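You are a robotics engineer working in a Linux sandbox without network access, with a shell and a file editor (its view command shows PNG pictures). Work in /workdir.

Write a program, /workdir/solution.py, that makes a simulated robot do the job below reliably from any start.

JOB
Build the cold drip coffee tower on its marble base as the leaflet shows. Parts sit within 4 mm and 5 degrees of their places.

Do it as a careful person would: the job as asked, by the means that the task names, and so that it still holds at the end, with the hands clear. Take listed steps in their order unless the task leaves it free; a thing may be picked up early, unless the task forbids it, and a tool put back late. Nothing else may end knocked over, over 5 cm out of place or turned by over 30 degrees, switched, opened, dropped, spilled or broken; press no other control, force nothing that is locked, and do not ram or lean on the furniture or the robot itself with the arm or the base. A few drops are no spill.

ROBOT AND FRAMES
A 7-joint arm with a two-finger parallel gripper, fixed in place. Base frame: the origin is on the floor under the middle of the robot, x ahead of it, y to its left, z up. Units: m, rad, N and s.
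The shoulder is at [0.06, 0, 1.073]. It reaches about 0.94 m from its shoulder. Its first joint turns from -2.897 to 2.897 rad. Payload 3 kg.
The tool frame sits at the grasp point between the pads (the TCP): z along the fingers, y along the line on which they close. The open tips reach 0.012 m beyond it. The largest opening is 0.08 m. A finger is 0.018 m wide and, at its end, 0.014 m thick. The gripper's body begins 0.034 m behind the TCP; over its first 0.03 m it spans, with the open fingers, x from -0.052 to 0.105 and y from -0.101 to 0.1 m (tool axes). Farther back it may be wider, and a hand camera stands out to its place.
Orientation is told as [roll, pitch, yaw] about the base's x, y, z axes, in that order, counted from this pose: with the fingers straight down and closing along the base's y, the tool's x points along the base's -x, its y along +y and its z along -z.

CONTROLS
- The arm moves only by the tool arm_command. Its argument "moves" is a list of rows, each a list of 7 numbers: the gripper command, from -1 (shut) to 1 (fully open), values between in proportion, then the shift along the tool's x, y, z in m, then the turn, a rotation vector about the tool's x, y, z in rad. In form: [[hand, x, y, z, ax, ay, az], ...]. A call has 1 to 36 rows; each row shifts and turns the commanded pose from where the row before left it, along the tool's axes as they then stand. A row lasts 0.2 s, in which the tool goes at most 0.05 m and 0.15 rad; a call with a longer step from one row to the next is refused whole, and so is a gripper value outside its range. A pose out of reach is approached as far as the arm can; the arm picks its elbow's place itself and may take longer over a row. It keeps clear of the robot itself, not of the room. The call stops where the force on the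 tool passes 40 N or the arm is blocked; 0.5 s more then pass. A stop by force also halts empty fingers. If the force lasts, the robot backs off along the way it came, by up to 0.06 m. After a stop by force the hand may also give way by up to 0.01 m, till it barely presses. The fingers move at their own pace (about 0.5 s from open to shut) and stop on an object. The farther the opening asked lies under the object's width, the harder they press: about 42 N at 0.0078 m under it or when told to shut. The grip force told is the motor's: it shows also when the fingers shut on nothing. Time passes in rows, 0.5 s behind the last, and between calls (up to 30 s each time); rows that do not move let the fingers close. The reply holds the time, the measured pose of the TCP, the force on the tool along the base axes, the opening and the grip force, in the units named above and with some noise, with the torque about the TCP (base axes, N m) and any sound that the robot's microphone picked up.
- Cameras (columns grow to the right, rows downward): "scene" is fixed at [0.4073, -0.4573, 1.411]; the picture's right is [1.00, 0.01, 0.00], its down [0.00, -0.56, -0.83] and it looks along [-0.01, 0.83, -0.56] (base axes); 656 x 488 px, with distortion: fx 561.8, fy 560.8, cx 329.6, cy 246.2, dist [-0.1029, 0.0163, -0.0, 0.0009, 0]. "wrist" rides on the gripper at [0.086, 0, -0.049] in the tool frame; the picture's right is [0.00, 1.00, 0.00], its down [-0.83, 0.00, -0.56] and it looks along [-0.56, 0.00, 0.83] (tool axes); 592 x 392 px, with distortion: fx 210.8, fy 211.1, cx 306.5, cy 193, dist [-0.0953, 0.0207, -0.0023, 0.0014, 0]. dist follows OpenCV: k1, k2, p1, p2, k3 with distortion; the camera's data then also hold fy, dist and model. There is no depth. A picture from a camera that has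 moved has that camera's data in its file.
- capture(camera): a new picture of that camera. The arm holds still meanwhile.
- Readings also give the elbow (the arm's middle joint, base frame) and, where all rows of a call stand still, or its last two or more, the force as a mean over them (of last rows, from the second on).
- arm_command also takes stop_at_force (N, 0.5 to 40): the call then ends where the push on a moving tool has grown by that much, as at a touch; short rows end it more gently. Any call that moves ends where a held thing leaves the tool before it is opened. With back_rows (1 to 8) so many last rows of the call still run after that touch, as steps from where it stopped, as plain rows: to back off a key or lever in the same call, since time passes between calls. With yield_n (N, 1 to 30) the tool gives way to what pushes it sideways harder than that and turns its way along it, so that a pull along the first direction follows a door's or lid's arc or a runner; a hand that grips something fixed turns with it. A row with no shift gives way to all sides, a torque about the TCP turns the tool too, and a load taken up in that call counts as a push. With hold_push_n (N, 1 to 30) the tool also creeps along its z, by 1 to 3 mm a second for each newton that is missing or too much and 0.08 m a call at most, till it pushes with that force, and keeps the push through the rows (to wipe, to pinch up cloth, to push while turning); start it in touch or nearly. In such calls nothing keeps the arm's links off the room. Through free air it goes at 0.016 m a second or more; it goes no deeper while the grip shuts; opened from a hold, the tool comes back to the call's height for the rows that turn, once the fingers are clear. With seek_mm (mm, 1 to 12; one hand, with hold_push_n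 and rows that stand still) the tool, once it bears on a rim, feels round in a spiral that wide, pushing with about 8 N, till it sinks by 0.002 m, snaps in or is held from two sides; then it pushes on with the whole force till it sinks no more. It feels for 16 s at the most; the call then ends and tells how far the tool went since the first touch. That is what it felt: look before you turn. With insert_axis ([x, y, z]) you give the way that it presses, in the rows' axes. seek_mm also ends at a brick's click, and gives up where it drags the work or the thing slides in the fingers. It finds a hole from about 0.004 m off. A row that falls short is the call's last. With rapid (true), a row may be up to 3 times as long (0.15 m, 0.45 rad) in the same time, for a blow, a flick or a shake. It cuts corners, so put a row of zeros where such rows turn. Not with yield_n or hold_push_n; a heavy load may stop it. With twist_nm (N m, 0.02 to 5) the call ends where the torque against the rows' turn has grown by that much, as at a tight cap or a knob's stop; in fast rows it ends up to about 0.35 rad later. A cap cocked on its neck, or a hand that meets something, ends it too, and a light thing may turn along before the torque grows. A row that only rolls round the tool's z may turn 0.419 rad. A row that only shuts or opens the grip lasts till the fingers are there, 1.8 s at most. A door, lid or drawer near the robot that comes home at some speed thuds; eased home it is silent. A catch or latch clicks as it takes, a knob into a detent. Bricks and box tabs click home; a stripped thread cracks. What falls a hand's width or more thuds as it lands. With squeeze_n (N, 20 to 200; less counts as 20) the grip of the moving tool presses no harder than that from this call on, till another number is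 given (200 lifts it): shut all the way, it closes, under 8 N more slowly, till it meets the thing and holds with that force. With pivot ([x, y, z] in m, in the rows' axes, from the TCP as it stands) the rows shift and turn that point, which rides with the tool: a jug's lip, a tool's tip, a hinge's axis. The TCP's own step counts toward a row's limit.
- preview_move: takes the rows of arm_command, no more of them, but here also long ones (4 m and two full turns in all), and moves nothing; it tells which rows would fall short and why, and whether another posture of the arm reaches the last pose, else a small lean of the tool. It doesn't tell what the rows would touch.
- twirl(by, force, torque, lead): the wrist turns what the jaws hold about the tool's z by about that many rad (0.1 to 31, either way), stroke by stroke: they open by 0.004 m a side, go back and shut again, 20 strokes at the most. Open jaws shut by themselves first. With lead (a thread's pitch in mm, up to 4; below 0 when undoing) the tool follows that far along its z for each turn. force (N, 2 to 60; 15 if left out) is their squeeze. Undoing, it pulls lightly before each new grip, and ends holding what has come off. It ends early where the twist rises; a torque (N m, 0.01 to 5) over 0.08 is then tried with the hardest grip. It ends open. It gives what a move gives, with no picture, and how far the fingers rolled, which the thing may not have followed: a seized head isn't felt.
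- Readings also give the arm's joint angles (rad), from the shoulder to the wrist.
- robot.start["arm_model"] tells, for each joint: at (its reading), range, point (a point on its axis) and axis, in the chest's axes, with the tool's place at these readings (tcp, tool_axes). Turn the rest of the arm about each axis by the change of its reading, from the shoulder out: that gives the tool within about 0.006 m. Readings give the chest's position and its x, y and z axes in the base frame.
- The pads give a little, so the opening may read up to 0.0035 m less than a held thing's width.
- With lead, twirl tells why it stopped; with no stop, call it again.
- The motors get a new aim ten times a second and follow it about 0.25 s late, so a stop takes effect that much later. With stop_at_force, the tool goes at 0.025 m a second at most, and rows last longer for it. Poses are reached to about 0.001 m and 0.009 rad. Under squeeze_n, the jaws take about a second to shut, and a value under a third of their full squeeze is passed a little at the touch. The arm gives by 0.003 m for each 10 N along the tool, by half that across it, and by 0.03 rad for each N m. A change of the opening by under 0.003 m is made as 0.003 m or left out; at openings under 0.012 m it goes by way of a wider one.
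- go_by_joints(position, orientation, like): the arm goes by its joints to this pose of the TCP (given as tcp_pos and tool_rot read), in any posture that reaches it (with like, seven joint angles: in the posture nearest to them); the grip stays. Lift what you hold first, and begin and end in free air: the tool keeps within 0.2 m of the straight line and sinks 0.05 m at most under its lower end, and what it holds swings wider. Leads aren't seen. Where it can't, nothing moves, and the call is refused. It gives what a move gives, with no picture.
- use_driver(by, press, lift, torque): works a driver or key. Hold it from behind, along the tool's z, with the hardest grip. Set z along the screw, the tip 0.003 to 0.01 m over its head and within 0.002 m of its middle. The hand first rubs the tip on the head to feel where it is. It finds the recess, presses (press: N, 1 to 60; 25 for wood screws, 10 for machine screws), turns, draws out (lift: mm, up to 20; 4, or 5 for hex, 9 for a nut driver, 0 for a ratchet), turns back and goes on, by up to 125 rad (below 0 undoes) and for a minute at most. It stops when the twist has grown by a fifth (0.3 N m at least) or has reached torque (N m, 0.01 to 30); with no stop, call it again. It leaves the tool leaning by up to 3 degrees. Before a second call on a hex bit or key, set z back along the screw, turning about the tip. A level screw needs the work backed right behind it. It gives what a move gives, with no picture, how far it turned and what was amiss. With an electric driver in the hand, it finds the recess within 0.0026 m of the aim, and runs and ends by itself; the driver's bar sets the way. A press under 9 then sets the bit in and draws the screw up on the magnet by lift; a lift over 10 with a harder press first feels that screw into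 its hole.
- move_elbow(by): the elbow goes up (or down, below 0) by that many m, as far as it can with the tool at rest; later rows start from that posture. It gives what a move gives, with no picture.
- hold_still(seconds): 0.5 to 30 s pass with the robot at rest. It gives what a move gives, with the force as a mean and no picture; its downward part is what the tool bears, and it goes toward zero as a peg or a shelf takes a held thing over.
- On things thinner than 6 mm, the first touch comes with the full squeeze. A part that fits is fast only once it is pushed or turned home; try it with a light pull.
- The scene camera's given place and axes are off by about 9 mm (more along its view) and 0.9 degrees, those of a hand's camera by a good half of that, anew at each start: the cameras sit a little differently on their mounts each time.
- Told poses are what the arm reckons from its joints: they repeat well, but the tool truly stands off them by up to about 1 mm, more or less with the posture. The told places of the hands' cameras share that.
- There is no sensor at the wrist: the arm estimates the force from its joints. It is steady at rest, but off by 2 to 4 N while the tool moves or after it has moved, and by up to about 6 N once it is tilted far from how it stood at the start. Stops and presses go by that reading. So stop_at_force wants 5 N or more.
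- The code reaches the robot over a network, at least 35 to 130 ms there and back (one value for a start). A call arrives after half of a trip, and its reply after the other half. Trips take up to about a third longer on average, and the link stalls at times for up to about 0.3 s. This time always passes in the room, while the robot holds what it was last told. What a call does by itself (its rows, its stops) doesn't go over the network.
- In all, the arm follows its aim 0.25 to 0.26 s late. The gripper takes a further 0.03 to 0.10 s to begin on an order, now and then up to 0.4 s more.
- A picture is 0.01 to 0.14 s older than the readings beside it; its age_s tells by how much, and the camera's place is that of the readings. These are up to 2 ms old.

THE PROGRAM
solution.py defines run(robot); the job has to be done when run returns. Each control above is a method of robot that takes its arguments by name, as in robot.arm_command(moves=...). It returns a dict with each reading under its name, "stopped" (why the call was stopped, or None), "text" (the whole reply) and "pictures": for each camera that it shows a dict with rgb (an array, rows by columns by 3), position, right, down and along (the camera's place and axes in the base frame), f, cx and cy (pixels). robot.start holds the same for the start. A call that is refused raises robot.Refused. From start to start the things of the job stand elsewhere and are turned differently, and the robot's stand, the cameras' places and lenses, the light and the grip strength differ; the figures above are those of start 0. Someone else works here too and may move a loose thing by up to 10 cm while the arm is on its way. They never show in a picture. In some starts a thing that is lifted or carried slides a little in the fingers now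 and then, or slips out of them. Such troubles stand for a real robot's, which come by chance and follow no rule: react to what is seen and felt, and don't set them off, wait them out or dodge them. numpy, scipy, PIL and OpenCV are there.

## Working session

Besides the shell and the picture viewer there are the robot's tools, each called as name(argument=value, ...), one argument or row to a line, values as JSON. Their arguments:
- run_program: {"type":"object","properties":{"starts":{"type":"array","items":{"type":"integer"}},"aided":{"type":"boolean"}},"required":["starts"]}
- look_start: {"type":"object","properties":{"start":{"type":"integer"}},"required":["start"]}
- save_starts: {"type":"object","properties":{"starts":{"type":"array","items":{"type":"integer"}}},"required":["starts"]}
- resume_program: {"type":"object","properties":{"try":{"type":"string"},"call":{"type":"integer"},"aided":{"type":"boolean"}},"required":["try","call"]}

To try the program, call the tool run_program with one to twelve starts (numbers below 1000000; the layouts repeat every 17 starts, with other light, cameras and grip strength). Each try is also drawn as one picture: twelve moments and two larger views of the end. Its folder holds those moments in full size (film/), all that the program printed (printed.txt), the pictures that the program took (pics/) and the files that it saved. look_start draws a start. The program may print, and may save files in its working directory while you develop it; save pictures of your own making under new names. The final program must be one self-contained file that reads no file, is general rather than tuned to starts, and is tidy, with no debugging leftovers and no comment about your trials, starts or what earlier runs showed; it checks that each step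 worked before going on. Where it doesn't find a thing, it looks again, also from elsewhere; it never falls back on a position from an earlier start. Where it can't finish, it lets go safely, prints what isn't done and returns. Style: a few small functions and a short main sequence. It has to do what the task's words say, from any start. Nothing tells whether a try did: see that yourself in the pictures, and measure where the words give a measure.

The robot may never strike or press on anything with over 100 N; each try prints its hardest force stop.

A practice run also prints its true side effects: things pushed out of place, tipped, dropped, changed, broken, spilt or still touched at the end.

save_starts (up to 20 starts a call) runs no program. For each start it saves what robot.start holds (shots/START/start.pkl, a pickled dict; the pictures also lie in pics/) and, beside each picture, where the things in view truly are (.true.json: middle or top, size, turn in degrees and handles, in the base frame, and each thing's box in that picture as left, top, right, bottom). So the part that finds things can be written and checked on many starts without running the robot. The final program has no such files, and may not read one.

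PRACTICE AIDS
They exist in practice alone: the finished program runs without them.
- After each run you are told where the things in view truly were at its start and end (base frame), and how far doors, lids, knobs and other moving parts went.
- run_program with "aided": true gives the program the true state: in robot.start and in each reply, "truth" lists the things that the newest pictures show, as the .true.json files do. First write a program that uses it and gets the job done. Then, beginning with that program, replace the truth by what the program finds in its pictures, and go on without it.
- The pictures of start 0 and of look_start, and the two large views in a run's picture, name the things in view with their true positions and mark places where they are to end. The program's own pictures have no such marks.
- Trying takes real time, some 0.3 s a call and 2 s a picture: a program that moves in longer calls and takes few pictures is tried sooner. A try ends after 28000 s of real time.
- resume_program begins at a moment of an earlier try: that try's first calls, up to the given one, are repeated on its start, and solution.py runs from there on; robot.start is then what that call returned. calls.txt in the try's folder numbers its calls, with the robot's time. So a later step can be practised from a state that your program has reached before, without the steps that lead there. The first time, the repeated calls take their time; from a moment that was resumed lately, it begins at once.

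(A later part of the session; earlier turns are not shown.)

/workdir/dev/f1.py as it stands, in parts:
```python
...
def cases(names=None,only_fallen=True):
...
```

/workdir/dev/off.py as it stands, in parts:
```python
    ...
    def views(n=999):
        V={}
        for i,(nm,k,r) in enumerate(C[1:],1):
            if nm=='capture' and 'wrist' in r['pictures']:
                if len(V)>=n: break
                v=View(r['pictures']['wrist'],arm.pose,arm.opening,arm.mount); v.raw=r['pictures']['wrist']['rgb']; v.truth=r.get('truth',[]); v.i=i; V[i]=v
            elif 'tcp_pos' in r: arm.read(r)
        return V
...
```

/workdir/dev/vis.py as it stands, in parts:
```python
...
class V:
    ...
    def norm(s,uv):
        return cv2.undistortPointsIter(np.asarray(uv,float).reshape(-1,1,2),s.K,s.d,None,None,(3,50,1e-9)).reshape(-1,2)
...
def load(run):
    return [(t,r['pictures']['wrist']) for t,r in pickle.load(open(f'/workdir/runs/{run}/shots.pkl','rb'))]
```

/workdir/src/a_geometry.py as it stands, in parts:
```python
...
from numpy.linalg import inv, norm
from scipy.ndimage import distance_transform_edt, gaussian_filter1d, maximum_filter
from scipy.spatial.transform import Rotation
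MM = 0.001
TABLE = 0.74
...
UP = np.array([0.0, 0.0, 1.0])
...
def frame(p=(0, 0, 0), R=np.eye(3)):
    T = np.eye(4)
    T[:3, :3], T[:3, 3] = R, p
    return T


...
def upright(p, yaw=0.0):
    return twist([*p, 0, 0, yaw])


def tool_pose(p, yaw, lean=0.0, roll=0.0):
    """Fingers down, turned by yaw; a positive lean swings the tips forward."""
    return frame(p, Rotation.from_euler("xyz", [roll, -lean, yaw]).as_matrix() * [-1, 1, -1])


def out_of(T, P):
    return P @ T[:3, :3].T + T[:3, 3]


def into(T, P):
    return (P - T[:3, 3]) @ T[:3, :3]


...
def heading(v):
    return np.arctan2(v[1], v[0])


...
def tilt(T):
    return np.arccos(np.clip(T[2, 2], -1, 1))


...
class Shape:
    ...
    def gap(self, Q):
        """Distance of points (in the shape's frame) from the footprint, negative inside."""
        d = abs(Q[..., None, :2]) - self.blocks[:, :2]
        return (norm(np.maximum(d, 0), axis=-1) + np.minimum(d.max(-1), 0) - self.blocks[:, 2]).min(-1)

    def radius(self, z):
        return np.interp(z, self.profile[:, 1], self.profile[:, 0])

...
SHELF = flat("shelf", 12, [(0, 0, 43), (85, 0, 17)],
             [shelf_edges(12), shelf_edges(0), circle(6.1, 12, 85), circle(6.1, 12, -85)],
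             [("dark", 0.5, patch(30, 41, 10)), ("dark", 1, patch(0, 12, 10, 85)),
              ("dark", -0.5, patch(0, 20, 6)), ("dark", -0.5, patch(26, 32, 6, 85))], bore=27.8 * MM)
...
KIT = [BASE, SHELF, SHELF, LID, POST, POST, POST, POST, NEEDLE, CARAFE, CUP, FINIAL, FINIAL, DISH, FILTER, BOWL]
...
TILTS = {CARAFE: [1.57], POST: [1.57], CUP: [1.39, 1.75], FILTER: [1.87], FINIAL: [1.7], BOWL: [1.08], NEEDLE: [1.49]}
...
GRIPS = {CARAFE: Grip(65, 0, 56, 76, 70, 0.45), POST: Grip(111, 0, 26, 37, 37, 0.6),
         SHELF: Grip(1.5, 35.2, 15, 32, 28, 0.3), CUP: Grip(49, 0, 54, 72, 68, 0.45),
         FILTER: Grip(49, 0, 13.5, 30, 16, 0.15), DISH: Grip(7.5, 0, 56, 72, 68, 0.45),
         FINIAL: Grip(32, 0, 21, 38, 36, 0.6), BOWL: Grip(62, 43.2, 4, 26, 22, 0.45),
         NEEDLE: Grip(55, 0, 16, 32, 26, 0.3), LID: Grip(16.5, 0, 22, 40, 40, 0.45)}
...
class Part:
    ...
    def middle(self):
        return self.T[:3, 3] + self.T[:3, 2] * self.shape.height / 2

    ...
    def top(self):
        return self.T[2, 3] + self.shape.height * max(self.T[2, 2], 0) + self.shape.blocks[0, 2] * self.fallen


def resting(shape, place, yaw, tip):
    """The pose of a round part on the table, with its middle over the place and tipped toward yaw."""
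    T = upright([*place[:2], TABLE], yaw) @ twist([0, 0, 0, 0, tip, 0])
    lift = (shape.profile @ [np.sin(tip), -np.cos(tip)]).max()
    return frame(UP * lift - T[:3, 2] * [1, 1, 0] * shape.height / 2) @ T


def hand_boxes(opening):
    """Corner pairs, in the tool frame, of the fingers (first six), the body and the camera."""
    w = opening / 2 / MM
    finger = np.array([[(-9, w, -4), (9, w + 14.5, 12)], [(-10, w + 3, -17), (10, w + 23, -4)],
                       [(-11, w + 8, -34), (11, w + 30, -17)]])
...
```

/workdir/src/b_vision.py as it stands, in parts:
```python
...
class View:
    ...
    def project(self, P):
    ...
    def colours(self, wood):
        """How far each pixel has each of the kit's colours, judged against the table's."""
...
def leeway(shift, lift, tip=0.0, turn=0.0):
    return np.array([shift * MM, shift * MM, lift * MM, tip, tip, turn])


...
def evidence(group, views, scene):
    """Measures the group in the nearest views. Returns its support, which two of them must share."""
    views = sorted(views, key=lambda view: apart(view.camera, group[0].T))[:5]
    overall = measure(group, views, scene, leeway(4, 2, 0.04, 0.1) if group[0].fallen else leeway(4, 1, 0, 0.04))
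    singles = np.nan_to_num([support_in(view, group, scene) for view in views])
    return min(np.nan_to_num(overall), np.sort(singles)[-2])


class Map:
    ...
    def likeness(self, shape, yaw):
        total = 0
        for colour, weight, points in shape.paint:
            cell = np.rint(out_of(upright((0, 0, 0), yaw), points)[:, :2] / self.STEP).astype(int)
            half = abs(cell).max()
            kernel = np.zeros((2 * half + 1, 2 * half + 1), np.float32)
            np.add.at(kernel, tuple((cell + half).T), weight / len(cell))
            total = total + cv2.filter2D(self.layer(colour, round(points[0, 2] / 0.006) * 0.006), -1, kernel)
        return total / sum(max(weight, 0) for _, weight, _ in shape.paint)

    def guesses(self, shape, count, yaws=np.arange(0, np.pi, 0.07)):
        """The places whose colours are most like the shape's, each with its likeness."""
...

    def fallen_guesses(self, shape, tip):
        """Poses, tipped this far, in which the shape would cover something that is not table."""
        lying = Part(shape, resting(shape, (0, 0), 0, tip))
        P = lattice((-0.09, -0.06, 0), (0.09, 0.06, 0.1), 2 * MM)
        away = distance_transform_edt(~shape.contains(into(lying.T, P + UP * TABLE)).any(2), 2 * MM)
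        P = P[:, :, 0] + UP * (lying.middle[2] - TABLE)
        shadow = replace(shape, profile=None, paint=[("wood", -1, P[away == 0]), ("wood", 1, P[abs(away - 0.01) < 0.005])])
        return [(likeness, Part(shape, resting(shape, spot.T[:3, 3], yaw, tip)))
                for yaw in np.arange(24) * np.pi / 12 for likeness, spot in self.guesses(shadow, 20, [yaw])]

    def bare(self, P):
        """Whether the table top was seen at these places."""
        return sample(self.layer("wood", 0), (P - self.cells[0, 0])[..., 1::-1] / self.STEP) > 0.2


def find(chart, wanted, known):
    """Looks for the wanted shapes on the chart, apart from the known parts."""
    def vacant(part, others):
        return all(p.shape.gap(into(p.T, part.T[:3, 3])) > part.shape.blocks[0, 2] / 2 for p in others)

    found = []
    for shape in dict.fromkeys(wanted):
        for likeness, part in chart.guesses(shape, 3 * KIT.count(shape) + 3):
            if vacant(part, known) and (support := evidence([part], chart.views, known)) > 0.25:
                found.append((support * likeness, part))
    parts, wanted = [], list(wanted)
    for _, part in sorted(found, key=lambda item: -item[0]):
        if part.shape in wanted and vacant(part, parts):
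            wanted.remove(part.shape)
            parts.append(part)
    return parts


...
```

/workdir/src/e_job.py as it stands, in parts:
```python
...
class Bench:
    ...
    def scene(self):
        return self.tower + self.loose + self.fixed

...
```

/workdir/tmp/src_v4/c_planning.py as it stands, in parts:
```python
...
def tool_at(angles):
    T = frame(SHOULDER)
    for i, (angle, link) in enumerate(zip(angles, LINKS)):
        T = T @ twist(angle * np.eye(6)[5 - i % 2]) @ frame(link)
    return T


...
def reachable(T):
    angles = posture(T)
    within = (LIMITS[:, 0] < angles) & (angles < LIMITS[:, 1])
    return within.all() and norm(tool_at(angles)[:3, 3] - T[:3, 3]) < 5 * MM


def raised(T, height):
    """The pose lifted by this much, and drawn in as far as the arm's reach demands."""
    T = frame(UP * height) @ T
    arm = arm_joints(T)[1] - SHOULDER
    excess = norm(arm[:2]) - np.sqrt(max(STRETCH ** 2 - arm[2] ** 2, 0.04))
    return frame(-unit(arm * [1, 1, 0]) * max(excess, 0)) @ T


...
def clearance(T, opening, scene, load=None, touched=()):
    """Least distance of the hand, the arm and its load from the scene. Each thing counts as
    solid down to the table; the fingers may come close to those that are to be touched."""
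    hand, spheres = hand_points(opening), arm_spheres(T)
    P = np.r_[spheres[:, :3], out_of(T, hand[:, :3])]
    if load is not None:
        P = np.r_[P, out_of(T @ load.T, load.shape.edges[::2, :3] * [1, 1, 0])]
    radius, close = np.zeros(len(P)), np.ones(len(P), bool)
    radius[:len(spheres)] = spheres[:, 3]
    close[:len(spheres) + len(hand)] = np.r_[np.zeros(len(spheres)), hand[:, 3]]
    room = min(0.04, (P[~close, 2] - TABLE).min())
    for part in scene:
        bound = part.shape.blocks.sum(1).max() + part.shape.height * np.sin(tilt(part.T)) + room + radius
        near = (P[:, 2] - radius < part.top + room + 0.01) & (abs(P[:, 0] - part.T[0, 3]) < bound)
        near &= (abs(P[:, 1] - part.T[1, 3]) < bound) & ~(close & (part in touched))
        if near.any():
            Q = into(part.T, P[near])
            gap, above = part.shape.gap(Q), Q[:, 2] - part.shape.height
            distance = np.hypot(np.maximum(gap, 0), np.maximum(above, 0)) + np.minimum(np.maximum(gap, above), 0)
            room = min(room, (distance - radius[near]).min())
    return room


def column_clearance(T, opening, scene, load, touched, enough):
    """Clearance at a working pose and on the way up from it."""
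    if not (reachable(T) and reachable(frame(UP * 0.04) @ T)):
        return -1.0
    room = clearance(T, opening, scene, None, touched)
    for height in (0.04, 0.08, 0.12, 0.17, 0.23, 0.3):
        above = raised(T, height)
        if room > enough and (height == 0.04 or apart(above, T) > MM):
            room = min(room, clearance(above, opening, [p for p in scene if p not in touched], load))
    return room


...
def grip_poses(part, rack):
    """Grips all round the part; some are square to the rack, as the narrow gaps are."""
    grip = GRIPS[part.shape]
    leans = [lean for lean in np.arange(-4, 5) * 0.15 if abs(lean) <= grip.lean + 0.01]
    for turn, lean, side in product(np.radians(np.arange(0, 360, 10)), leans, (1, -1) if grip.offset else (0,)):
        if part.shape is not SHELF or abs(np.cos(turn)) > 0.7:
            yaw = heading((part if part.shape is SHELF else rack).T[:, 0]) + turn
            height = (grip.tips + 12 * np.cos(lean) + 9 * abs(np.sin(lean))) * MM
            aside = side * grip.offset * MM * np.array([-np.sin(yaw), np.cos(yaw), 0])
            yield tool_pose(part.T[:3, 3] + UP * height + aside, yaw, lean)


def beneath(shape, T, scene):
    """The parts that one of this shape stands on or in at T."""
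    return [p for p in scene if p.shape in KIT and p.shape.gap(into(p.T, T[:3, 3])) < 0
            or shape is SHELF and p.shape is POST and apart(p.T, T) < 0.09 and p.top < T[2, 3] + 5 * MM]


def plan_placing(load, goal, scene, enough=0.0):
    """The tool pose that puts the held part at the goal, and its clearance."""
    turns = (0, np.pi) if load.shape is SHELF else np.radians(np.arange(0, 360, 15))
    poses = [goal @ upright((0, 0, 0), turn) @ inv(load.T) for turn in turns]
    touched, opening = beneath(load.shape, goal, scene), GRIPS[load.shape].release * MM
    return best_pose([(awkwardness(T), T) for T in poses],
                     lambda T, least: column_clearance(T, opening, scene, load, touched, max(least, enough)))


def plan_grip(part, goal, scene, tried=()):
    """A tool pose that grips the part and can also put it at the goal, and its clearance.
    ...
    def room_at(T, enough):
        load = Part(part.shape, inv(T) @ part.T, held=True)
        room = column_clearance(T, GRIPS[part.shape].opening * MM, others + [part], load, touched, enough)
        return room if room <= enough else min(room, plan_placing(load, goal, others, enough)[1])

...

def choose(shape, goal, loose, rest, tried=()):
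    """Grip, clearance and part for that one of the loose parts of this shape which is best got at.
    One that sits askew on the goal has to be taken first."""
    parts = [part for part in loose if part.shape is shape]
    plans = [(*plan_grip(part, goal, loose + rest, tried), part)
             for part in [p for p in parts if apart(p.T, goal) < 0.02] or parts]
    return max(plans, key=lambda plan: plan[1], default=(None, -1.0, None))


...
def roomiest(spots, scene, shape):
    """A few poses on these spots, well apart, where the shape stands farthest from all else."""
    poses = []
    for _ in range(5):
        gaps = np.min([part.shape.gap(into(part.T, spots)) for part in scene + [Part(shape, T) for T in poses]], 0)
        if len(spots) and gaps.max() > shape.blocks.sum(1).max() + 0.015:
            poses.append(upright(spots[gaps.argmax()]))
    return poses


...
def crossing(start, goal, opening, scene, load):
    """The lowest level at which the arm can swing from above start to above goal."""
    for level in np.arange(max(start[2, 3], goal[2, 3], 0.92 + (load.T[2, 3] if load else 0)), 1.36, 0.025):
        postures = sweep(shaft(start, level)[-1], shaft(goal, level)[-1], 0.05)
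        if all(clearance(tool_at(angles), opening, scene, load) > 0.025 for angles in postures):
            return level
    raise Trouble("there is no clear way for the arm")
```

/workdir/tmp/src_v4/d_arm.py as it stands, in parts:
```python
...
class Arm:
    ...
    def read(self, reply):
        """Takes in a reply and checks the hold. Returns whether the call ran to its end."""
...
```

View /workdir/start0/pics/000_scene.png

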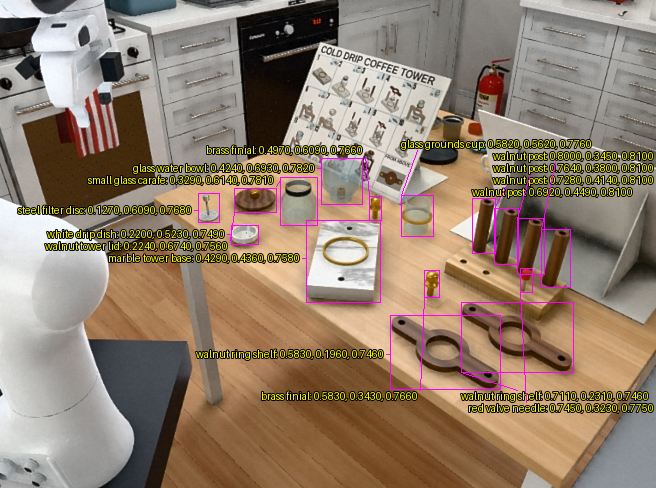

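```bash
cd /workdir && ls runs | tail -40; ls dev; cat dev/f0.py dev/f1.py dev/off.py dev/dropall.txt dev/brief.sh dev/show.sh
```

```text
022_start103
022_start104
022_start105
022_start97
022_start98
022_start99
023_start106
023_start107
023_start108
023_start109
023_start110
023_start111
023_start112
023_start113
023_start114
023_start115
023_start116
023_start117
024_start113
024_start118
024_start119
024_start120
024_start121
024_start122
024_start123
024_start124
024_start125
024_start126
024_start127
024_start128
025_start120
025_start122
026_start120
026_start122
027_start129
027_start130
027_start131
027_start132
027_start133
027_start134
__pycache__
b1.py
b2.py
b3.py
ba.py
brief.sh
build.py
c1.py
c2.py
c3.py
c4.py
c5.py
c6.py
cal2.npy
collect.py
collect2.py
core.py
data.py
dbg.py
dropall.txt
f0.py
f1.py
g1.py
g2.py
g3.py
g4.py
g5.py
g6.py
g7.py
h1.py
h2.py
h3.py
h4.py
h5.py
h6.py
h7.py
h8.py
hand1.py
k1.py
lib.py
m1.pkl
m1.py
m2.py
mer.py
mounts.pkl
o1.py
o2.py
o3.py
off.py
p1.py
p2.py
p3.py
q1.py
q2.py
r1.py
r2.py
r3.py
r4.py
r5.py
s1.py
show.sh
t1.py
t2.py
t3.py
vis.py
walls.pkl
x1.py
x2.py
"""collect drop cases: (tag, shape name, views, truth, known parts)"""
from off import *
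cases=[]
def add(name,job,V,a,shape):
    vs=[v for i,v in V.items() if a<i<=a+19][:4]
    if len(vs)<2: return
    tr={(t['name'],tuple(round(x,2) for x in t['centre'])):t for v in vs for t in v.truth}
    cases.append((f'{name[-3:]}:{a}',shape,[(dict(v.lens,rgb=v.raw),v.tool,v.mount.copy()) for v in vs],list(tr.values()),job.azimuth))
for d in sorted(glob.glob('../runs/027_*')):
    name=d.split('/')[-1]; job,V,C=load_run(name)
    for l in open(d+'/log.txt'):
        w=l.split()
        if w[1]=='DROP': add(name,job,V,int(w[0]),w[2])
for r,a,nm in (('120',79,'carafe'),('122',80,'carafe'),('123',310,'filter'),('124',627,'finial'),('118',293,'filter')):
    job,V,C=load_run('024_start'+r); add(r,job,V,a,nm)
pickle.dump(cases,open('../tmp/drops.pkl','wb')); print(len(cases))
from off import *
BY={s.name:s for s in KIT}
def cases(names=None,only_fallen=True):
    for tag,nm,vs,tr,az in pickle.load(open('../tmp/drops.pkl','rb')):
        if names and nm not in names: continue
        same=[t for t in tr if t['name'].split()[-1]==nm.replace('filter','disc')]
        if not same: continue
        t=min(same,key=lambda t:norm(np.array(t['centre'][:2])-vs[0][1][:2,3])-(t['tilt']>30)*.03)
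        if only_fallen and t['tilt']<30: continue
        views=[]
        for p,tool,m in vs: v=View(p,tool,0.0,m); v.raw=p['rgb']; views.append(v)
        known=tparts([u for u in tr if u is not t and u['tilt']<10]); known=[k for k in known if k.shape in KIT]
        table=np.array([[polar(r,az+a,TABLE) for a in np.arange(-.6,.6,.02)] for r in np.arange(.42,.7,.01)])
        yield tag,BY[nm],Map(views,polar(.6,az,0),.66,table),t,known
if __name__=='__main__':
  for tag,shape,chart,t,known in cases(sys.argv[1:]):
    t0=time.time(); G=[g for tip in TILTS[shape] for g in chart.fallen_guesses(shape,tip)]
    G=[(l,p) for l,p in G if all(k.shape.gap(into(k.T,p.middle))>0 for k in known)]
    G.sort(key=lambda g:-g[0]); out=[]; t1=time.time()
    for rank,(l,p) in enumerate(G[:48]):
        d0=norm((p.middle-t['centre'])[:2])*1000; s=evidence([p],chart.views,known)
        out.append((s,l,rank,d0,norm(p.middle-t['centre'])*1000,np.degrees(tilt(p.T))-t['tilt'],np.degrees(heading(p.T[:,2]))))
    out.sort(reverse=True); f=lambda o:'s%.2f l%.2f #%d d0=%.0f d=%.1f t%.0f y%.0f'%o
    other=[o for o in out if abs(wrap(np.radians(o[6]-out[0][6])))>.4 and o[4]<30][:1]; far=[o for o in out if o[4]>30][:1]
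    print(tag,shape.name,t['tilt'],len(G),'|',*map(f,out[:1]),'| alt',*map(f,other),'| far',*['%.2f l%.2f'%o[:2] for o in far],f'{t1-t0:.0f}+{time.time()-t1:.0f}s',flush=True)
import sys,pickle,glob,time,json
sys.path.insert(0,'/workdir/dev')
import numpy as np
from dbg import D
np.set_printoptions(precision=4,suppress=True,linewidth=200)
for f in sorted(glob.glob('/workdir/src/[a-z]_*.py')): exec(compile(open(f).read(),f,'exec'))
from data import survey_run,truth
from core import sheet
CAMERA=np.array([.086,0,-.049])
NAMES={'base':BASE,'post':POST,'shelf':SHELF,'finial':FINIAL,'carafe':CARAFE,'cup':CUP,'disc':FILTER,'dish':DISH,'bowl':BOWL,'needle':NEEDLE,'lid':LID,'block':RACK}
RM=Rotation.from_matrix(np.array([[0,1,0],[-.827,0,-.5622],[-.5622,0,.827]]).T).as_matrix()
def mkviews(shots,opening=None):
    mount=frame(CAMERA,RM); out=[]
    for t,r in shots:
        p=r['pictures']['wrist']; R=Rotation.from_matrix(np.c_[p['right'],p['down'],p['along']]).as_matrix()
        tool=frame(np.array(p['position'])+[0,0,.0017],R)@inv(frame(CAMERA,RM))
        w=r['state']['gripper_width'] if 'state' in r else (opening or 0.08)
        v=View(p,tool,w,mount); v.raw=p['rgb']; v.tag=t; out.append(v)
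    return out
def tparts(things): return [Part(NAMES[t['name'].split()[-1]],upright([*t['centre'][:2],t['foot_top_z'][0]],np.radians(t['yaw']))) for t in things if t['name'].split()[-1] in NAMES]
def true_parts(i): return tparts([t for L in truth(i%17).values() for t in L])
def overlay(part,view,scene=(),k=4,pad=15,gamma=1):
    T=part.pose(view.tool); E=part.shape.outline(into(T,view.camera[:3,3])); P=out_of(T,E[:,:3]); uv=view.project(P)
    ok=view.shows(uv)&~hidden(P,view,{part,*scene}); h,w=view.raw.shape[:2]
    lo=np.clip(uv.min(0)-pad,0,[w-20,h-20]).astype(int); hi=np.maximum((uv.max(0)+pad).astype(int),lo+20)
    im=cv2.resize(np.ascontiguousarray(view.raw[lo[1]:hi[1],lo[0]:hi[0],::-1]),None,fx=k,fy=k,interpolation=cv2.INTER_CUBIC)
    im=(255*(im/255.)**gamma).astype(np.uint8)
    for p in ((uv-lo+.5)*k-.5)[ok]: cv2.circle(im,(int(p[0]*16),int(p[1]*16)),16,(255,0,255),-1,cv2.LINE_AA,4)
    return im
def load_run(name,nmax=999):
    import os
    d=glob.glob(f'/workdir/runs/{name}')+glob.glob(f'/workdir/runs/{name}_*'); d=d[0]; C=pickle.load(open(d+'/calls.pkl','rb'))
    class R: start=C[0][2]
    job=Bench(R); arm=job.arm; job.dir=d
    def views(n=999):
        V={}
        for i,(nm,k,r) in enumerate(C[1:],1):
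            if nm=='capture' and 'wrist' in r['pictures']:
                if len(V)>=n: break
                v=View(r['pictures']['wrist'],arm.pose,arm.opening,arm.mount); v.raw=r['pictures']['wrist']['rgb']; v.truth=r.get('truth',[]); v.i=i; V[i]=v
            elif 'tcp_pos' in r: arm.read(r)
        return V
    if os.path.exists(d+'/mount.npy'): arm.mount[:]=np.load(d+'/mount.npy')
    else:
        L=list(views(15).values()); base=job.chart(L[:9]).guesses(BASE,1)[0][1]
        refine([base],L[:15],[],leeway(10,5,0,.1),[.005]*3+[.012]*3,(8,8,5,3,2,1,.7,.7)); np.save(d+'/mount.npy',arm.mount)
    return job,views(nmax),C
def near(view,shape,p=None):
    P=[q for q in tparts(view.truth) if q.shape is shape]
    return min(P,key=lambda q:norm(q.T[:3,3]+UP*shape.height/2-(view.tool[:3,3] if p is None else p)))
def episodes(name):
    """(shape, pick views, grip tool pose, held views, placed view) from the log"""
    job,V,C=load_run(name); d=job.dir; out=[]; byname={s.name:s for s in KIT}
    for l in open(d+'/log.txt'):
        w=l.split()
        if len(w)<2 or not w[0].isdigit(): continue
        i=int(w[0])
        if w[1]=='STEP': out.append(dict(shape=byname[w[3]],seen=[],held=[],placed=[],grip=None,n=int(w[2])))
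        elif w[1] in('seen','held','placed') and out and i in V and V[i] not in out[-1][w[1]]: out[-1][w[1]].append(V[i])
        elif w[1]=='width' and out: job.arm.read(C[i][2]); out[-1]['grip']=job.arm.pose; out[-1]['width']=job.arm.opening
    return job,out
def standing(e,z_fixed=True):
    p=near(e['seen'][-1],e['shape']); sc=[q for q in tparts(e['seen'][-1].truth) if apart(q.T,p.T)>.001 and q.shape in KIT]
    refine([p],e['seen'],sc,leeway(1,0 if z_fixed else 1,0,.01)); return p


def run(robot):
    robot = D.wrap(robot)
    bench = Bench(robot); arm = bench.arm
    rng = np.random.default_rng(int(abs(arm.pose[0, 3]) * 1e5))
    try:
        take_stock(bench)
        for shape in [CARAFE, CUP, FILTER, DISH, BOWL, LID, FINIAL, FINIAL, NEEDLE, POST, POST, POST, POST]:
            try:
                goal = upright(bench.tower[0].T[:3, 3] + UP * 0.2)
                grip, room, part = choose(shape, goal, bench.loose, bench.tower + bench.fixed)
                if grip is None: continue
                pick(bench, part, grip)
                h = rng.uniform(0.04, 0.22)
                here = arm.pose[:3, 3]
                arm.load = None
                arm.move([raised(arm.pose, h)])
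                arm.hand = min(GRIPS[shape].opening / 40 - 1 + .2, 1)
                arm.move([raised(arm.pose, 0.05)], rest=5)
                D.log("DROP", shape.name, h, here)
                bench.look_around(here)
                D.log("LOOKED")
            except Trouble as t:
                D.log("TROUBLE", t)
    finally:
        D.save()
#!/bin/bash
# events only
for d in "$@"; do echo "== $d"; grep -E 'TROUBLE|SLID|TIPPED|stopped|HEARD|missing \([a-z]|miss [0-9][0-9]|ASIDE|followed' /workdir/runs/$d/log.txt | sed 's/found (.*) missing/missing/' | cut -c1-190; done
#!/bin/bash
# show.sh run from to : log without step lines
awk -v a=$2 -v b=$3 '$1>=a && $1<=b' /workdir/runs/$1/log.txt | grep -vE '^[0-9]+ +(\.|touch|under|tower 0|rooms|spot)|as much as was' | cut -c1-170
```

```bash
cd /workdir/dev && cat > f2.py <<'E'
from f1 import *
ims=[]
for tag,shape,chart,t,known in cases(['filter']):
    print(tag,t['centre'],t['tilt'],t['yaw'])
    for v in chart.views:
        uv=v.project(np.array([t['centre']]))[0].astype(int); x,y=np.clip(uv-45,0,[592-90,392-90])
        a=cv2.resize(np.ascontiguousarray(v.raw[y:y+90,x:x+90,::-1]),None,fx=3,fy=3,interpolation=cv2.INTER_CUBIC)
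        c=chart.colours[chart.views.index(v)]
        b=cv2.resize((np.dstack([c['pale'],c['wood'],c['dark']])[y:y+90,x:x+90]*255).astype(np.uint8),None,fx=3,fy=3)
        ims.append(np.vstack([a,b]))
n=len(ims)//4
cv2.imwrite('../tmp/f2.png',np.vstack([np.hstack(ims[4*i:4*i+4]) for i in range(n)]))
E
OMP_NUM_THREADS=1 timeout 300 python3 f2.py
```

```text
129:148 [0.035, 0.476, 0.755] 107 -178.0
123:310 [0.681, 0.18, 0.755] 107 -57.0
```

View /workdir/tmp/f2.png

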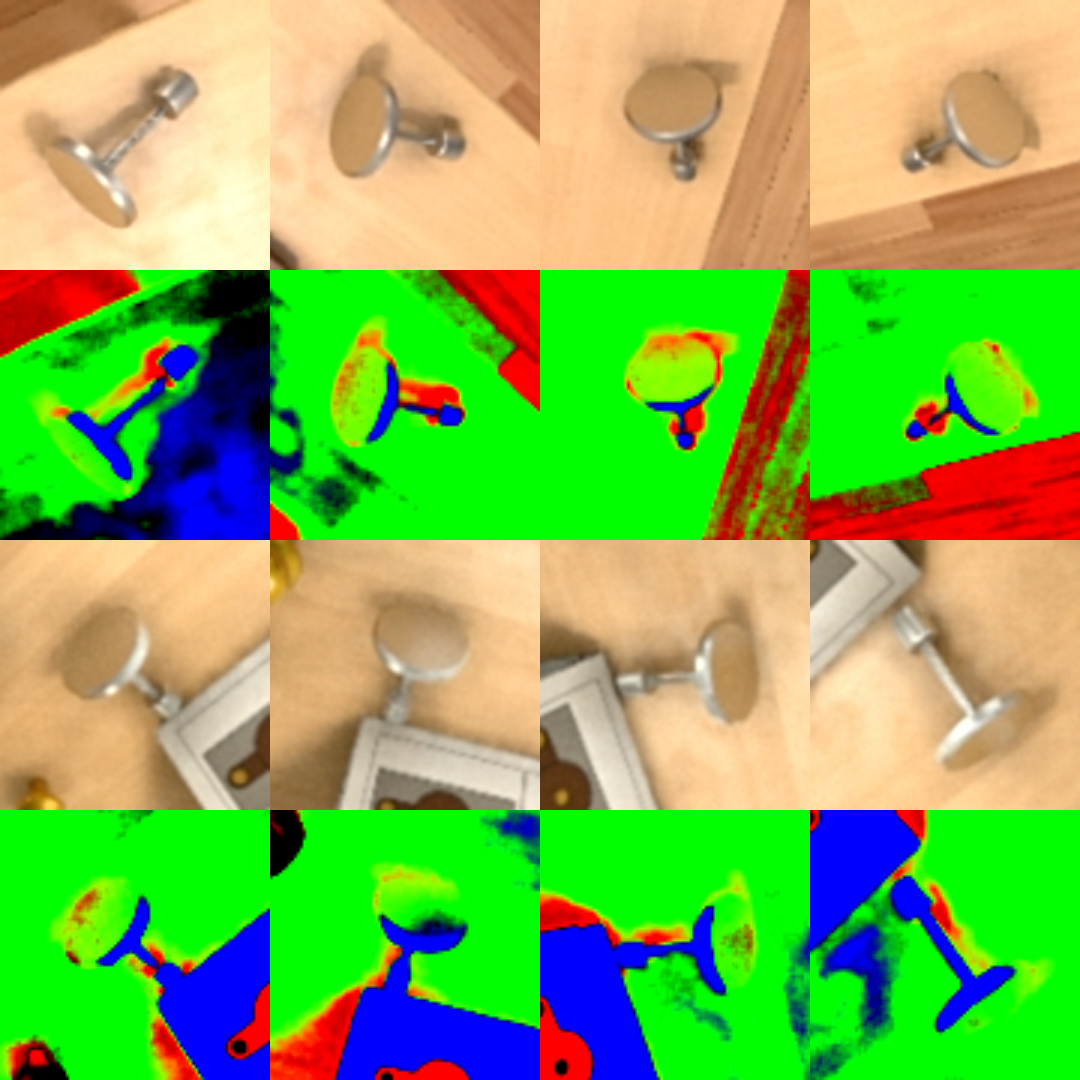

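```bash
cd /workdir/dev && cat > f3.py <<'E'
from f1 import *
for tag,shape,chart,t,known in cases(['filter']):
    G=chart.fallen_guesses(shape,TILTS[shape][0])
    G=[(l,p) for l,p in G if all(k.shape.gap(into(k.T,p.middle))>0 for k in known)]
    G.sort(key=lambda g:-g[0])
    print(tag,len(G),[round(l,2) for l,p in G[:60:6]])
    for i,(l,p) in enumerate(G):
        d=norm((p.middle-t['centre'])[:2])
        if d<.02: print('  ',i,round(l,2),round(d*1000),round(np.degrees(heading(p.T[:,2]))),end=' -> '); s=evidence([p],chart.views,known); print(round(s,2),norm(p.middle-t['centre'])*1000,np.degrees(heading(p.T[:,2])))
    R=[]
    for yaw in np.arange(24)*np.pi/12:
        p=Part(shape,resting(shape,t['centre'],yaw,1.87)); s=evidence([p],chart.views,known); R.append((round(s,2),round(np.degrees(yaw)),round(norm(p.middle-t['centre'])*1000,1),round(np.degrees(heading(p.T[:,2])))))
    print(sorted(R)[::-1][:5])
E
OMP_NUM_THREADS=1 timeout 300 python3 f3.py
```

```text
129:148 239 [np.float32(0.37), np.float32(0.31), np.float32(0.3), np.float32(0.29), np.float32(0.28), np.float32(0.27), np.float32(0.27), np.float32(0.26), np.float32(0.26), np.float32(0.26)]
   102 0.23 16 -60 -> 0.15 17.885383660821045 -79.0999933587251
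   168 0.2 19 30 -> 0.16 9.517434046887983 39.6986566252548
   190 0.19 11 -45 -> 0.13 16.122299232449166 -43.73120759792433
[(np.float64(0.5), 150, np.float64(0.8), 154), (np.float64(0.49), 135, np.float64(1.2), 154), (np.float64(0.46), 165, np.float64(1.5), 154), (np.float64(0.4), 180, np.float64(1.6), 155), (np.float64(0.19), 120, np.float64(12.1), 126)]
123:310 357 [np.float32(0.5), np.float32(0.48), np.float32(0.47), np.float32(0.45), np.float32(0.44), np.float32(0.43), np.float32(0.41), np.float32(0.4), np.float32(0.38), np.float32(0.37)]
   32 0.42 15 180 -> 0.17 13.32741952735522 -176.59217359690587
   66 0.35 15 -165 -> 0.18 20.111524700932943 -166.38170936738246
   104 0.3 15 0 -> 0.27 4.934138591566124 -4.943802087295172
   149 0.27 12 -15 -> 0.18 8.770038496178133 -17.579207486091377
   276 0.23 18 15 -> 0.16 23.508365386909833 12.919608555988392
   287 0.22 20 120 -> 0.15 12.886107445315698 117.68220248896118
[(np.float64(0.44), 0, np.float64(1.1), 2), (np.float64(0.43), 345, np.float64(1.3), 2), (np.float64(0.43), 30, np.float64(1.2), 2), (np.float64(0.43), 15, np.float64(1.1), 2), (np.float64(0.19), 330, np.float64(0.9), -12)]
```

```bash
cd /workdir && python3 - <<'E'
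import re
p='src/b_vision.py'; s=open(p).read()
a=s.index('    def fallen_guesses'); b=s.index('    def bare(')
s=s[:a]+'''    def fallen_guesses(self, shape, tip):
        """Poses, tipped this far, in which the shape would cover something that stands out from the table."""
        T, paint = frame(-UP * TABLE) @ resting(shape, (0, 0), 0, tip), []
        for z in np.array_split(np.arange(MM, shape.height, 2 * MM)[:, None], 4):
            r = shape.radius(z)
            for weight, y in ((-1, r * np.linspace(-0.8, 0.8, 9)), (1, (r + [[[0.005]], [[0.009]]]) * [1, -1])):
                paint.append(("wood", weight, out_of(T, np.stack([0 * y, y, z + 0 * y], -1).reshape(-1, 3))))
        shadow = replace(shape, profile=None, paint=paint)
        return [(likeness, Part(shape, resting(shape, spot.T[:3, 3], yaw, tip)))
                for yaw in np.arange(24) * np.pi / 12 for likeness, spot in self.guesses(shadow, 20, [yaw])]

'''+s[b:]
s=s.replace('round(points[0, 2] / 0.006) * 0.006','round(points[:, 2].mean() / 0.006) * 0.006')
s=s.replace('leeway(4, 2, 0.04, 0.1) if group[0].fallen else leeway(4, 1, 0, 0.04)','leeway(4, 1, 0, 0.1 if group[0].fallen else 0.04)')
s=s.replace('distance_transform_edt, ','')
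open(p,'w').write(s)
p='src/a_geometry.py'; s=open(p).read()
s=s.replace('distance_transform_edt, ','')
open(p,'w').write(s)
E
cd dev; OMP_NUM_THREADS=1 timeout 560 python3 f1.py 2>&1 | cut -c1-200
```

```text
129:148 filter 107 297 | s0.50 l0.36 #1 d0=1 d=0.9 t0 y154 | alt s0.12 l0.30 #11 d0=4 d=7.6 t0 y-15 | far 0.19 l0.29 1+2s
129:222 bowl 62 296 | s0.28 l0.54 #3 d0=9 d=0.4 t-0 y-29 | alt s0.12 l0.46 #13 d0=21 d=14.5 t-0 y102 | far 0.12 l0.37 2+5s
129:296 finial 97 326 | s0.42 l0.76 #1 d0=0 d=0.4 t0 y-52 | alt s0.23 l0.66 #2 d0=4 d=1.8 t0 y144 | far 0.23 l0.40 1+3s
129:329 finial 97 289 | s0.42 l0.40 #42 d0=5 d=0.8 t0 y-4 | alt s0.22 l0.44 #23 d0=4 d=3.8 t0 y-167 | far 0.25 l0.47 1+3s
130:222 bowl 62 266 | s0.34 l0.58 #3 d0=9 d=1.2 t-0 y-62 | alt s0.09 l0.49 #15 d0=19 d=16.4 t-0 y52 | far 0.12 l0.32 2+4s
130:267 finial 97 222 | s0.47 l0.72 #5 d0=2 d=0.5 t0 y116 | alt s0.17 l0.62 #10 d0=5 d=11.7 t0 y-82 | far 0.20 l0.52 1+4s
130:300 finial 93 254 | s0.17 l0.36 #47 d0=313 d=312.5 t4 y142 | alt s0.14 l0.37 #40 d0=22 d=20.3 t4 y11 | far 0.17 l0.36 1+3s
131:220 bowl 62 288 | s0.29 l0.49 #19 d0=12 d=0.4 t-0 y132 | alt s0.11 l0.58 #5 d0=16 d=10.8 t-0 y-136 | far 0.15 l0.33 2+4s
131:288 finial 97 310 | s0.43 l0.37 #35 d0=9 d=0.4 t0 y-23 | alt | far 0.25 l0.37 1+3s
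132:84 carafe 72 294 | s0.18 l0.38 #32 d0=130 d=132.3 t18 y-46 | alt s0.11 l0.38 #29 d0=18 d=17.1 t18 y-122 | far 0.18 l0.38 1+5s
132:219 bowl 62 315 | s0.23 l0.86 #0 d0=6 d=1.5 t-0 y138 | alt s0.13 l0.47 #22 d0=6 d=3.9 t-0 y27 | far 0.14 l0.39 2+4s
132:293 finial 97 220 | s0.39 l0.54 #0 d0=2 d=0.9 t0 y87 | alt s0.18 l0.36 #34 d0=8 d=8.0 t0 y53 | far 0.21 l0.43 1+3s
132:332 finial 97 259 | s0.20 l0.40 #43 d0=9 d=6.5 t0 y-40 | alt s0.18 l0.51 #10 d0=5 d=1.7 t0 y177 | far 0.15 l0.43 1+3s
133:81 carafe 174 271 | s0.17 l0.38 #13 d0=332 d=343.9 t-84 y150 | alt s0.14 l0.39 #11 d0=2 d=5.4 t-84 y118 | far 0.17 l0.38 1+3s
133:186 bowl 62 298 | s0.34 l0.75 #3 d0=11 d=1.1 t-0 y-131 | alt s0.11 l0.59 #15 d0=29 d=27.7 t-0 y115 | far 0.18 l0.35 2+3s
133:370 post 99 263 | s0.45 l0.44 #5 d0=280 d=285.6 t-9 y44 | alt | far 0.45 l0.44 1+3s
134:196 bowl 62 267 | s0.23 l0.53 #0 d0=2 d=1.1 t-0 y156 | alt s0.15 l0.41 #10 d0=31 d=25.0 t-0 y105 | far 0.16 l0.37 2+4s
134:242 finial 97 261 | s0.39 l0.71 #0 d0=1 d=0.8 t0 y-59 | alt s0.19 l0.53 #5 d0=3 d=2.5 t0 y102 | far 0.18 l0.37 1+3s
134:276 finial 97 293 | s0.45 l0.82 #0 d0=2 d=1.3 t0 y110 | alt s0.21 l0.63 #3 d0=3 d=1.9 t0 y-59 | far 0.39 l0.51 1+3s
120:79 carafe 90 318 | s0.31 l0.66 #1 d0=3 d=0.4 t-0 y161 | alt s0.11 l0.44 #19 d0=10 d=6.1 t-0 y-106 | far 0.15 l0.35 1+5s
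122:80 carafe 90 288 | s0.33 l0.70 #2 d0=3 d=0.7 t-0 y154 | alt s0.13 l0.66 #5 d0=16 d=12.9 t-0 y-9 | far 0.14 l0.37 1+5s
123:310 filter 107 366 | s0.44 l0.45 #4 d0=10 d=1.1 t0 y2 | alt s0.17 l0.39 #9 d0=9 d=9.4 t0 y-176 | far 0.27 l0.41 1+2s
124:627 finial 97 363 | s0.32 l0.35 #43 d0=168 d=168.9 t0 y-97 | alt s0.30 l0.75 #1 d0=4 d=0.2 t0 y110 | far 0.32 l0.35 1+2s
```

```bash
cd /workdir && cp src/b_vision.py tmp/b_vision_notwood.py && python3 - <<'E'
p='src/b_vision.py'; s=open(p).read()
s=s.replace('''paint.append(("wood", weight,''','''paint.append((shape.paint[0][0] if shape.opaque else "pale", -weight,''')
open(p,'w').write(s)
E
cd dev; OMP_NUM_THREADS=1 timeout 560 python3 f1.py 2>&1 | cut -c1-200
```

```text
129:148 filter 107 259 | s0.49 l0.28 #15 d0=11 d=1.1 t0 y154 | alt s0.13 l0.21 #46 d0=7 d=13.7 t0 y-33 | far 0.27 l0.28 1+1s
129:222 bowl 62 335 | s0.28 l0.75 #1 d0=5 d=0.4 t-0 y-29 | alt s0.11 l0.68 #6 d0=23 d=27.9 t-0 y178 | far 0.15 l0.33 2+5s
129:296 finial 97 114 | s0.42 l0.66 #1 d0=0 d=0.4 t0 y-52 | alt s0.23 l0.55 #3 d0=3 d=1.7 t0 y144 | far 0.41 l0.26 1+3s
129:329 finial 97 102 | s0.43 l0.25 #26 d0=373 d=364.7 t0 y-53 | alt s0.42 l0.66 #0 d0=2 d=0.7 t0 y-4 | far 0.43 l0.25 1+3s
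130:222 bowl 62 332 | s0.35 l0.87 #0 d0=11 d=1.3 t-0 y-62 | alt s0.09 l0.77 #4 d0=26 d=16.8 t-0 y53 | far 0.13 l0.31 2+4s
130:267 finial 97 99 | s0.47 l0.37 #7 d0=4 d=0.7 t0 y116 | alt s0.18 l0.21 #31 d0=18 d=21.5 t0 y-151 | far 0.19 l0.20 1+3s
130:300 finial 93 94 | s0.28 l0.50 #4 d0=1 d=1.6 t4 y-44 | alt s0.21 l0.51 #3 d0=2 d=0.9 t4 y124 | far 0.20 l0.21 1+2s
131:220 bowl 62 345 | s0.29 l0.78 #6 d0=10 d=0.4 t-0 y132 | alt s0.10 l0.72 #9 d0=21 d=18.1 t-0 y17 | far 0.17 l0.40 2+4s
131:288 finial 97 97 | s0.43 l0.50 #0 d0=1 d=0.3 t0 y-23 | alt s0.19 l0.24 #24 d0=15 d=16.0 t0 y-84 | far 0.22 l0.24 1+3s
132:84 carafe 72 296 | s0.16 l0.34 #43 d0=182 d=175.4 t18 y-51 | alt s0.11 l0.48 #19 d0=18 d=17.1 t18 y-122 | far 0.16 l0.34 1+4s
132:219 bowl 62 397 | s0.23 l0.74 #2 d0=11 d=1.1 t-0 y138 | alt s0.12 l0.51 #23 d0=29 d=19.6 t-0 y22 | far 0.13 l0.41 2+4s
132:293 finial 97 77 | s0.39 l0.66 #1 d0=2 d=1.0 t0 y87 | alt s0.19 l0.21 #32 d0=16 d=20.3 t0 y-173 | far 0.21 l0.17 1+3s
132:332 finial 97 98 | s0.37 l0.69 #1 d0=2 d=0.5 t0 y-23 | alt s0.19 l0.39 #7 d0=3 d=1.7 t0 y176 | far 0.14 l0.17 1+3s
133:81 carafe 174 298 | s0.18 l0.44 #6 d0=327 d=337.2 t-84 y-69 | alt s0.15 l0.42 #12 d0=4 d=6.0 t-84 y120 | far 0.18 l0.44 1+4s
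133:186 bowl 62 377 | s0.34 l0.78 #4 d0=11 d=1.1 t-0 y-131 | alt s0.12 l0.71 #9 d0=26 d=25.3 t-0 y111 | far 0.16 l0.44 2+3s
133:370 post 99 296 | s0.45 l0.40 #10 d0=285 d=285.6 t-9 y44 | alt s0.17 l0.37 #15 d0=19 d=20.7 t-9 y-140 | far 0.45 l0.40 2+4s
134:196 bowl 62 339 | s0.23 l0.80 #0 d0=4 d=1.2 t-0 y156 | alt s0.15 l0.54 #7 d0=11 d=16.4 t-0 y-16 | far 0.18 l0.31 2+4s
134:242 finial 97 88 | s0.39 l0.72 #0 d0=1 d=0.8 t0 y-59 | alt s0.18 l0.53 #4 d0=3 d=1.1 t0 y105 | far 0.17 l0.20 1+3s
134:276 finial 97 117 | s0.45 l0.76 #0 d0=2 d=1.3 t0 y110 | alt s0.22 l0.24 #47 d0=12 d=15.4 t0 y162 | far 0.39 l0.51 1+3s
120:79 carafe 90 306 | s0.31 l0.81 #0 d0=3 d=0.5 t-0 y161 | alt s0.10 l0.60 #15 d0=13 d=10.8 t-0 y64 | far 0.12 l0.31 1+4s
122:80 carafe 90 293 | s0.33 l0.81 #0 d0=3 d=0.9 t-0 y154 | alt s0.12 l0.72 #6 d0=13 d=12.9 t-0 y-9 | far 0.14 l0.36 1+4s
123:310 filter 107 298 | s0.44 l0.46 #1 d0=12 d=1.2 t0 y2 | alt s0.18 l0.37 #11 d0=12 d=8.7 t0 y-174 | far 0.24 l0.38 1+2s
124:627 finial 97 56 | s0.30 l0.71 #1 d0=4 d=0.2 t0 y110 | alt s0.19 l0.62 #2 d0=4 d=1.5 t0 y-85 | far 0.10 l0.15 1+2s
```

```bash
cd /workdir && python3 - <<'E'
def edit(p,pairs):
    s=open(p).read()
    for a,b in pairs:
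        assert s.count(a)==1,(p,a,s.count(a))
        s=s.replace(a,b)
    open(p,'w').write(s)

edit('src/a_geometry.py',[
('''        return self.T[2, 3] + self.shape.height * max(self.T[2, 2], 0) + self.shape.blocks[0, 2] * self.fallen
''','''        return self.T[2, 3] + self.shape.height * max(self.T[2, 2], 0) + self.shape.blocks[0, 2] * self.fallen

    def distance(self, P):
        """Of points from the part, negative inside. Unless it has fallen, it counts as solid down to the table."""
        Q = into(self.T, P)
        gap, above = self.shape.gap(Q), Q[..., 2] - self.shape.height
        if self.fallen:
            gap, above = norm(Q[..., :2], axis=-1) - self.shape.radius(Q[..., 2]), np.maximum(above, -Q[..., 2])
        return np.hypot(np.maximum(gap, 0), np.maximum(above, 0)) + np.minimum(np.maximum(gap, above), 0)

    def gap(self, P):
        """The same, seen from above."""
        return self.distance(P * [1, 1, 0] + UP * self.middle[2])
''')])

s=open('src/b_vision.py').read()
a=s.index('    def fallen_guesses'); b=s.index('    def bare(')
s=s[:a]+'''    def fallen_guesses(self, shape, tip):
        """Likewise for the shape lying at this tilt: its colour must fill its lengthwise section and end there."""
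        T, colour = frame(-UP * TABLE) @ resting(shape, (0, 0), 0, tip), shape.paint[0][0] if shape.opaque else "pale"
        paint = []
        for z in np.array_split(np.arange(MM, shape.height, 2 * MM)[:, None], 4):
            inside, beside = shape.radius(z) * np.linspace(-0.8, 0.8, 9), shape.radius(z) + [5 * MM, 9 * MM]
            paint += [(colour, weight, out_of(T, np.dstack([0 * y, y, z + 0 * y]).reshape(-1, 3)))
                      for weight, y in ((1, inside), (-1, np.c_[beside, -beside]))]
        section = replace(shape, profile=None, paint=paint)
        return [(likeness, Part(shape, resting(shape, spot.T[:3, 3], yaw, tip)))
                for yaw in np.arange(24) * np.pi / 12 for likeness, spot in self.guesses(section, 20, [yaw])]

'''+s[b:]
a=s.index('def find(chart'); b=s.index('    parts, wanted = [], list(wanted)')
s=s[:a]+'''def find(chart, wanted, known, fallen):
    """Looks for the wanted shapes on the chart, apart from the known parts; if asked, also for fallen ones."""
    def vacant(part, others):
        return all(other.gap(part.middle) > part.shape.blocks[0, 2] / 2 for other in others)

    found = []
    for shape in dict.fromkeys(wanted):
        lying = [guess for tip in TILTS.get(shape, []) * fallen for guess in chart.fallen_guesses(shape, tip)]
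        lying = sorted((guess for guess in lying if vacant(guess[1], known)), key=lambda guess: -guess[0])
        for likeness, part in chart.guesses(shape, 3 * KIT.count(shape) + 3) + lying[:60]:
            least = max(0.2, 0.11 / likeness) if part.fallen else 0.25
            if vacant(part, known) and (support := evidence([part], chart.views, known)) > least:
                found.append((support * likeness, part))
'''+s[b:]
open('src/b_vision.py','w').write(s)

edit('src/c_planning.py',[
('''    return within.all() and norm(tool_at(angles)[:3, 3] - T[:3, 3]) < 5 * MM
''','''    return within.all() and norm(tool_at(angles)[:3, 3] - T[:3, 3]) < 5 * MM and T[2, 2] < -0.55
'''),
('''    """Least distance of the hand, the arm and its load from the scene. Each thing counts as
    solid down to the table; the fingers may come close to those that are to be touched."""
''','''    """Least distance of the hand, the arm and its load from the table and the scene.
    The fingers and the load may come close to the table and to what is to be touched."""
'''),
('''        P = np.r_[P, out_of(T @ load.T, load.shape.edges[::2, :3] * [1, 1, 0])]
''','''        ring = load.shape.edges[::2, :3] * [1, 1, 0]
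        P = np.vstack([P] + [out_of(T @ load.T, ring + UP * z) for z in np.linspace(0, load.shape.height, 3)])
'''),
('''    room = min(0.04, (P[~close, 2] - TABLE).min())
''','''    room = min(0.04, (P[:, 2] - radius - TABLE)[~close].min())
'''),
('''            Q = into(part.T, P[near])
            gap, above = part.shape.gap(Q), Q[:, 2] - part.shape.height
            distance = np.hypot(np.maximum(gap, 0), np.maximum(above, 0)) + np.minimum(np.maximum(gap, above), 0)
            room = min(room, (distance - radius[near]).min())
''','''            room = min(room, (part.distance(P[near]) - radius[near]).min())
'''),
('''    if not (reachable(T) and reachable(frame(UP * 0.04) @ T)):
''','''    if not all(map(reachable, (T, frame(UP * 0.04) @ T, raised(T, max(1.1 - T[2, 3], 0.04))))):
'''),
('''    """Grips all round the part; some are square to the rack, as the narrow gaps are."""
    grip = GRIPS[part.shape]
    leans = [lean for lean in np.arange(-4, 5) * 0.15 if abs(lean) <= grip.lean + 0.01]
    for turn, lean, side in product(np.radians(np.arange(0, 360, 10)), leans, (1, -1) if grip.offset else (0,)):
        if part.shape is not SHELF or abs(np.cos(turn)) > 0.7:
            yaw = heading((part if part.shape is SHELF else rack).T[:, 0]) + turn
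            height = (grip.tips + 12 * np.cos(lean) + 9 * abs(np.sin(lean))) * MM
            aside = side * grip.offset * MM * np.array([-np.sin(yaw), np.cos(yaw), 0])
            yield tool_pose(part.T[:3, 3] + UP * height + aside, yaw, lean)
''','''    """Grips all round a standing part; some are square to the rack, as the narrow gaps are.
    A fallen part is gripped across its axis, from above or slanting from its top end."""
    grip = GRIPS[part.shape]
    if part.fallen:
        leans = np.arange(0.1, grip.lean if grip.offset else tilt(part.T) + 0.05, 0.08)
        ways = [way for lean in leans for way in ((0, lean), (np.pi, -lean))]
    else:
        square = 0 if part.shape is SHELF else heading((inv(part.T) @ rack.T)[:, 0])
        ways = [(square + turn, lean) for turn in np.radians(np.arange(0, 360, 10)) for lean in np.arange(-4, 5) * 0.15
                if abs(lean) <= grip.lean + 0.01 and (part.shape is not SHELF or abs(np.cos(turn)) > 0.7)]
    for (yaw, lean), side in product(ways, (1, -1) if grip.offset else (0,)):
        aside = side * grip.offset * np.array([-np.sin(yaw), np.cos(yaw), 0])
        T = part.T @ tool_pose((UP * (grip.tips + 12 * np.cos(lean) + 9 * abs(np.sin(lean))) + aside) * MM, yaw, lean)
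        yield frame(UP * max(TABLE + MM * (1.5 + abs(T[2, :3]) @ [9, 0, 12]) - T[2, 3], 0) * part.fallen) @ T


def standoff(part, grip):
    """Where the open fingers wait, clear of the part, before they go for this grip."""
    if part.fallen:
        return grip @ frame(-0.04 * UP)
    return frame(UP * (part.shape.height + (12 - GRIPS[part.shape].tips) * MM)) @ grip
'''),
('''    return [p for p in scene if p.shape in KIT and p.shape.gap(into(p.T, T[:3, 3])) < 0
''','''    return [p for p in scene if p.shape in KIT and p.gap(T[:3, 3]) < 0
'''),
('''    turns = (0, np.pi) if load.shape is SHELF else np.radians(np.arange(0, 360, 15))
    poses = [goal @ upright((0, 0, 0), turn) @ inv(load.T) for turn in turns]
''','''    turns = range(0, 360, 360 if Part(load.shape, goal).fallen else 180 if load.shape is SHELF else 15)
    poses = [upright(goal[:3, 3], np.radians(turn)) @ frame(R=goal[:3, :3]) @ inv(load.T) for turn in turns]
'''),
('''        load = Part(part.shape, inv(T) @ part.T, held=True)
        room = column_clearance(T, GRIPS[part.shape].opening * MM, others + [part], load, touched, enough)
''','''        load, opening = Part(part.shape, inv(T) @ part.T, held=True), GRIPS[part.shape].opening * MM
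        room = min(column_clearance(pose, opening, others + [part], load, touched, enough)
                   for pose in [T] + [standoff(part, T)] * int(part.fallen))
'''),
('''def choose(shape,''','''def plan_move(part, goals, scene, tried=()):
    """Grip, clearance and goal for that one of the goals to which the part is best taken."""
    return max(((*plan_grip(part, goal, scene, tried), goal) for goal in goals),
               key=lambda plan: plan[1], default=(None, -1.0, None))


def choose(shape,'''),
('''np.min([part.shape.gap(into(part.T, spots)) for part in''','''np.min([part.gap(spots) for part in'''),
('''0.92 + (load.T[2, 3] if load else 0))''','''0.92 + (norm(load.T[:3, 3]) if load else 0))'''),
])
E
grep -n "def column\b\|column(" src/*.py; cat dev/p3.py
```

```text
src/e_job.py:130:def column(T, top, bottom, step):
src/e_job.py:152:            and arm.lower(column(part.T @ hold, above + 0.012, 0, 6 * MM))):
src/e_job.py:197:                   for T in column(pose, top, drop or -6 * MM, 2.5 * MM)])
from off import *
import off
D.echo=True
BY={s.name:s for s in KIT+[RACK,PLATE,BOARD,PROPS,OVERHANG]}
def load_scene(n):
    L,spots=pickle.load(open(f'../runs/{n}/scene.pkl','rb')); P=[Part(BY[a],T) for a,T in L]
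    class J: pass
    j=J(); j.tower=[p for p in P if p.shape is BASE]; j.loose=[p for p in P if p.shape in KIT and p.shape is not BASE]
    j.fixed=[p for p in P if p.shape is RACK]+[q for p in P if p.shape is PLATE for q in card(p.T)]; j.spots=spots; j.steps_left=STEPS; j.scene=j.tower+j.loose+j.fixed
    return j
if __name__=='__main__':
  for n in sys.argv[1].split(',') if sys.argv[1]!='all' else sorted(f.split('/')[2] for f in glob.glob('../runs/*/scene.pkl')):
    j=load_scene(n); print(n,int(n.split('start')[1])%17)
    off.pick=off.put_down=lambda *a: None
    t0=time.process_time(); make_room(j); print('  t',round(time.process_time()-t0),flush=True)
```

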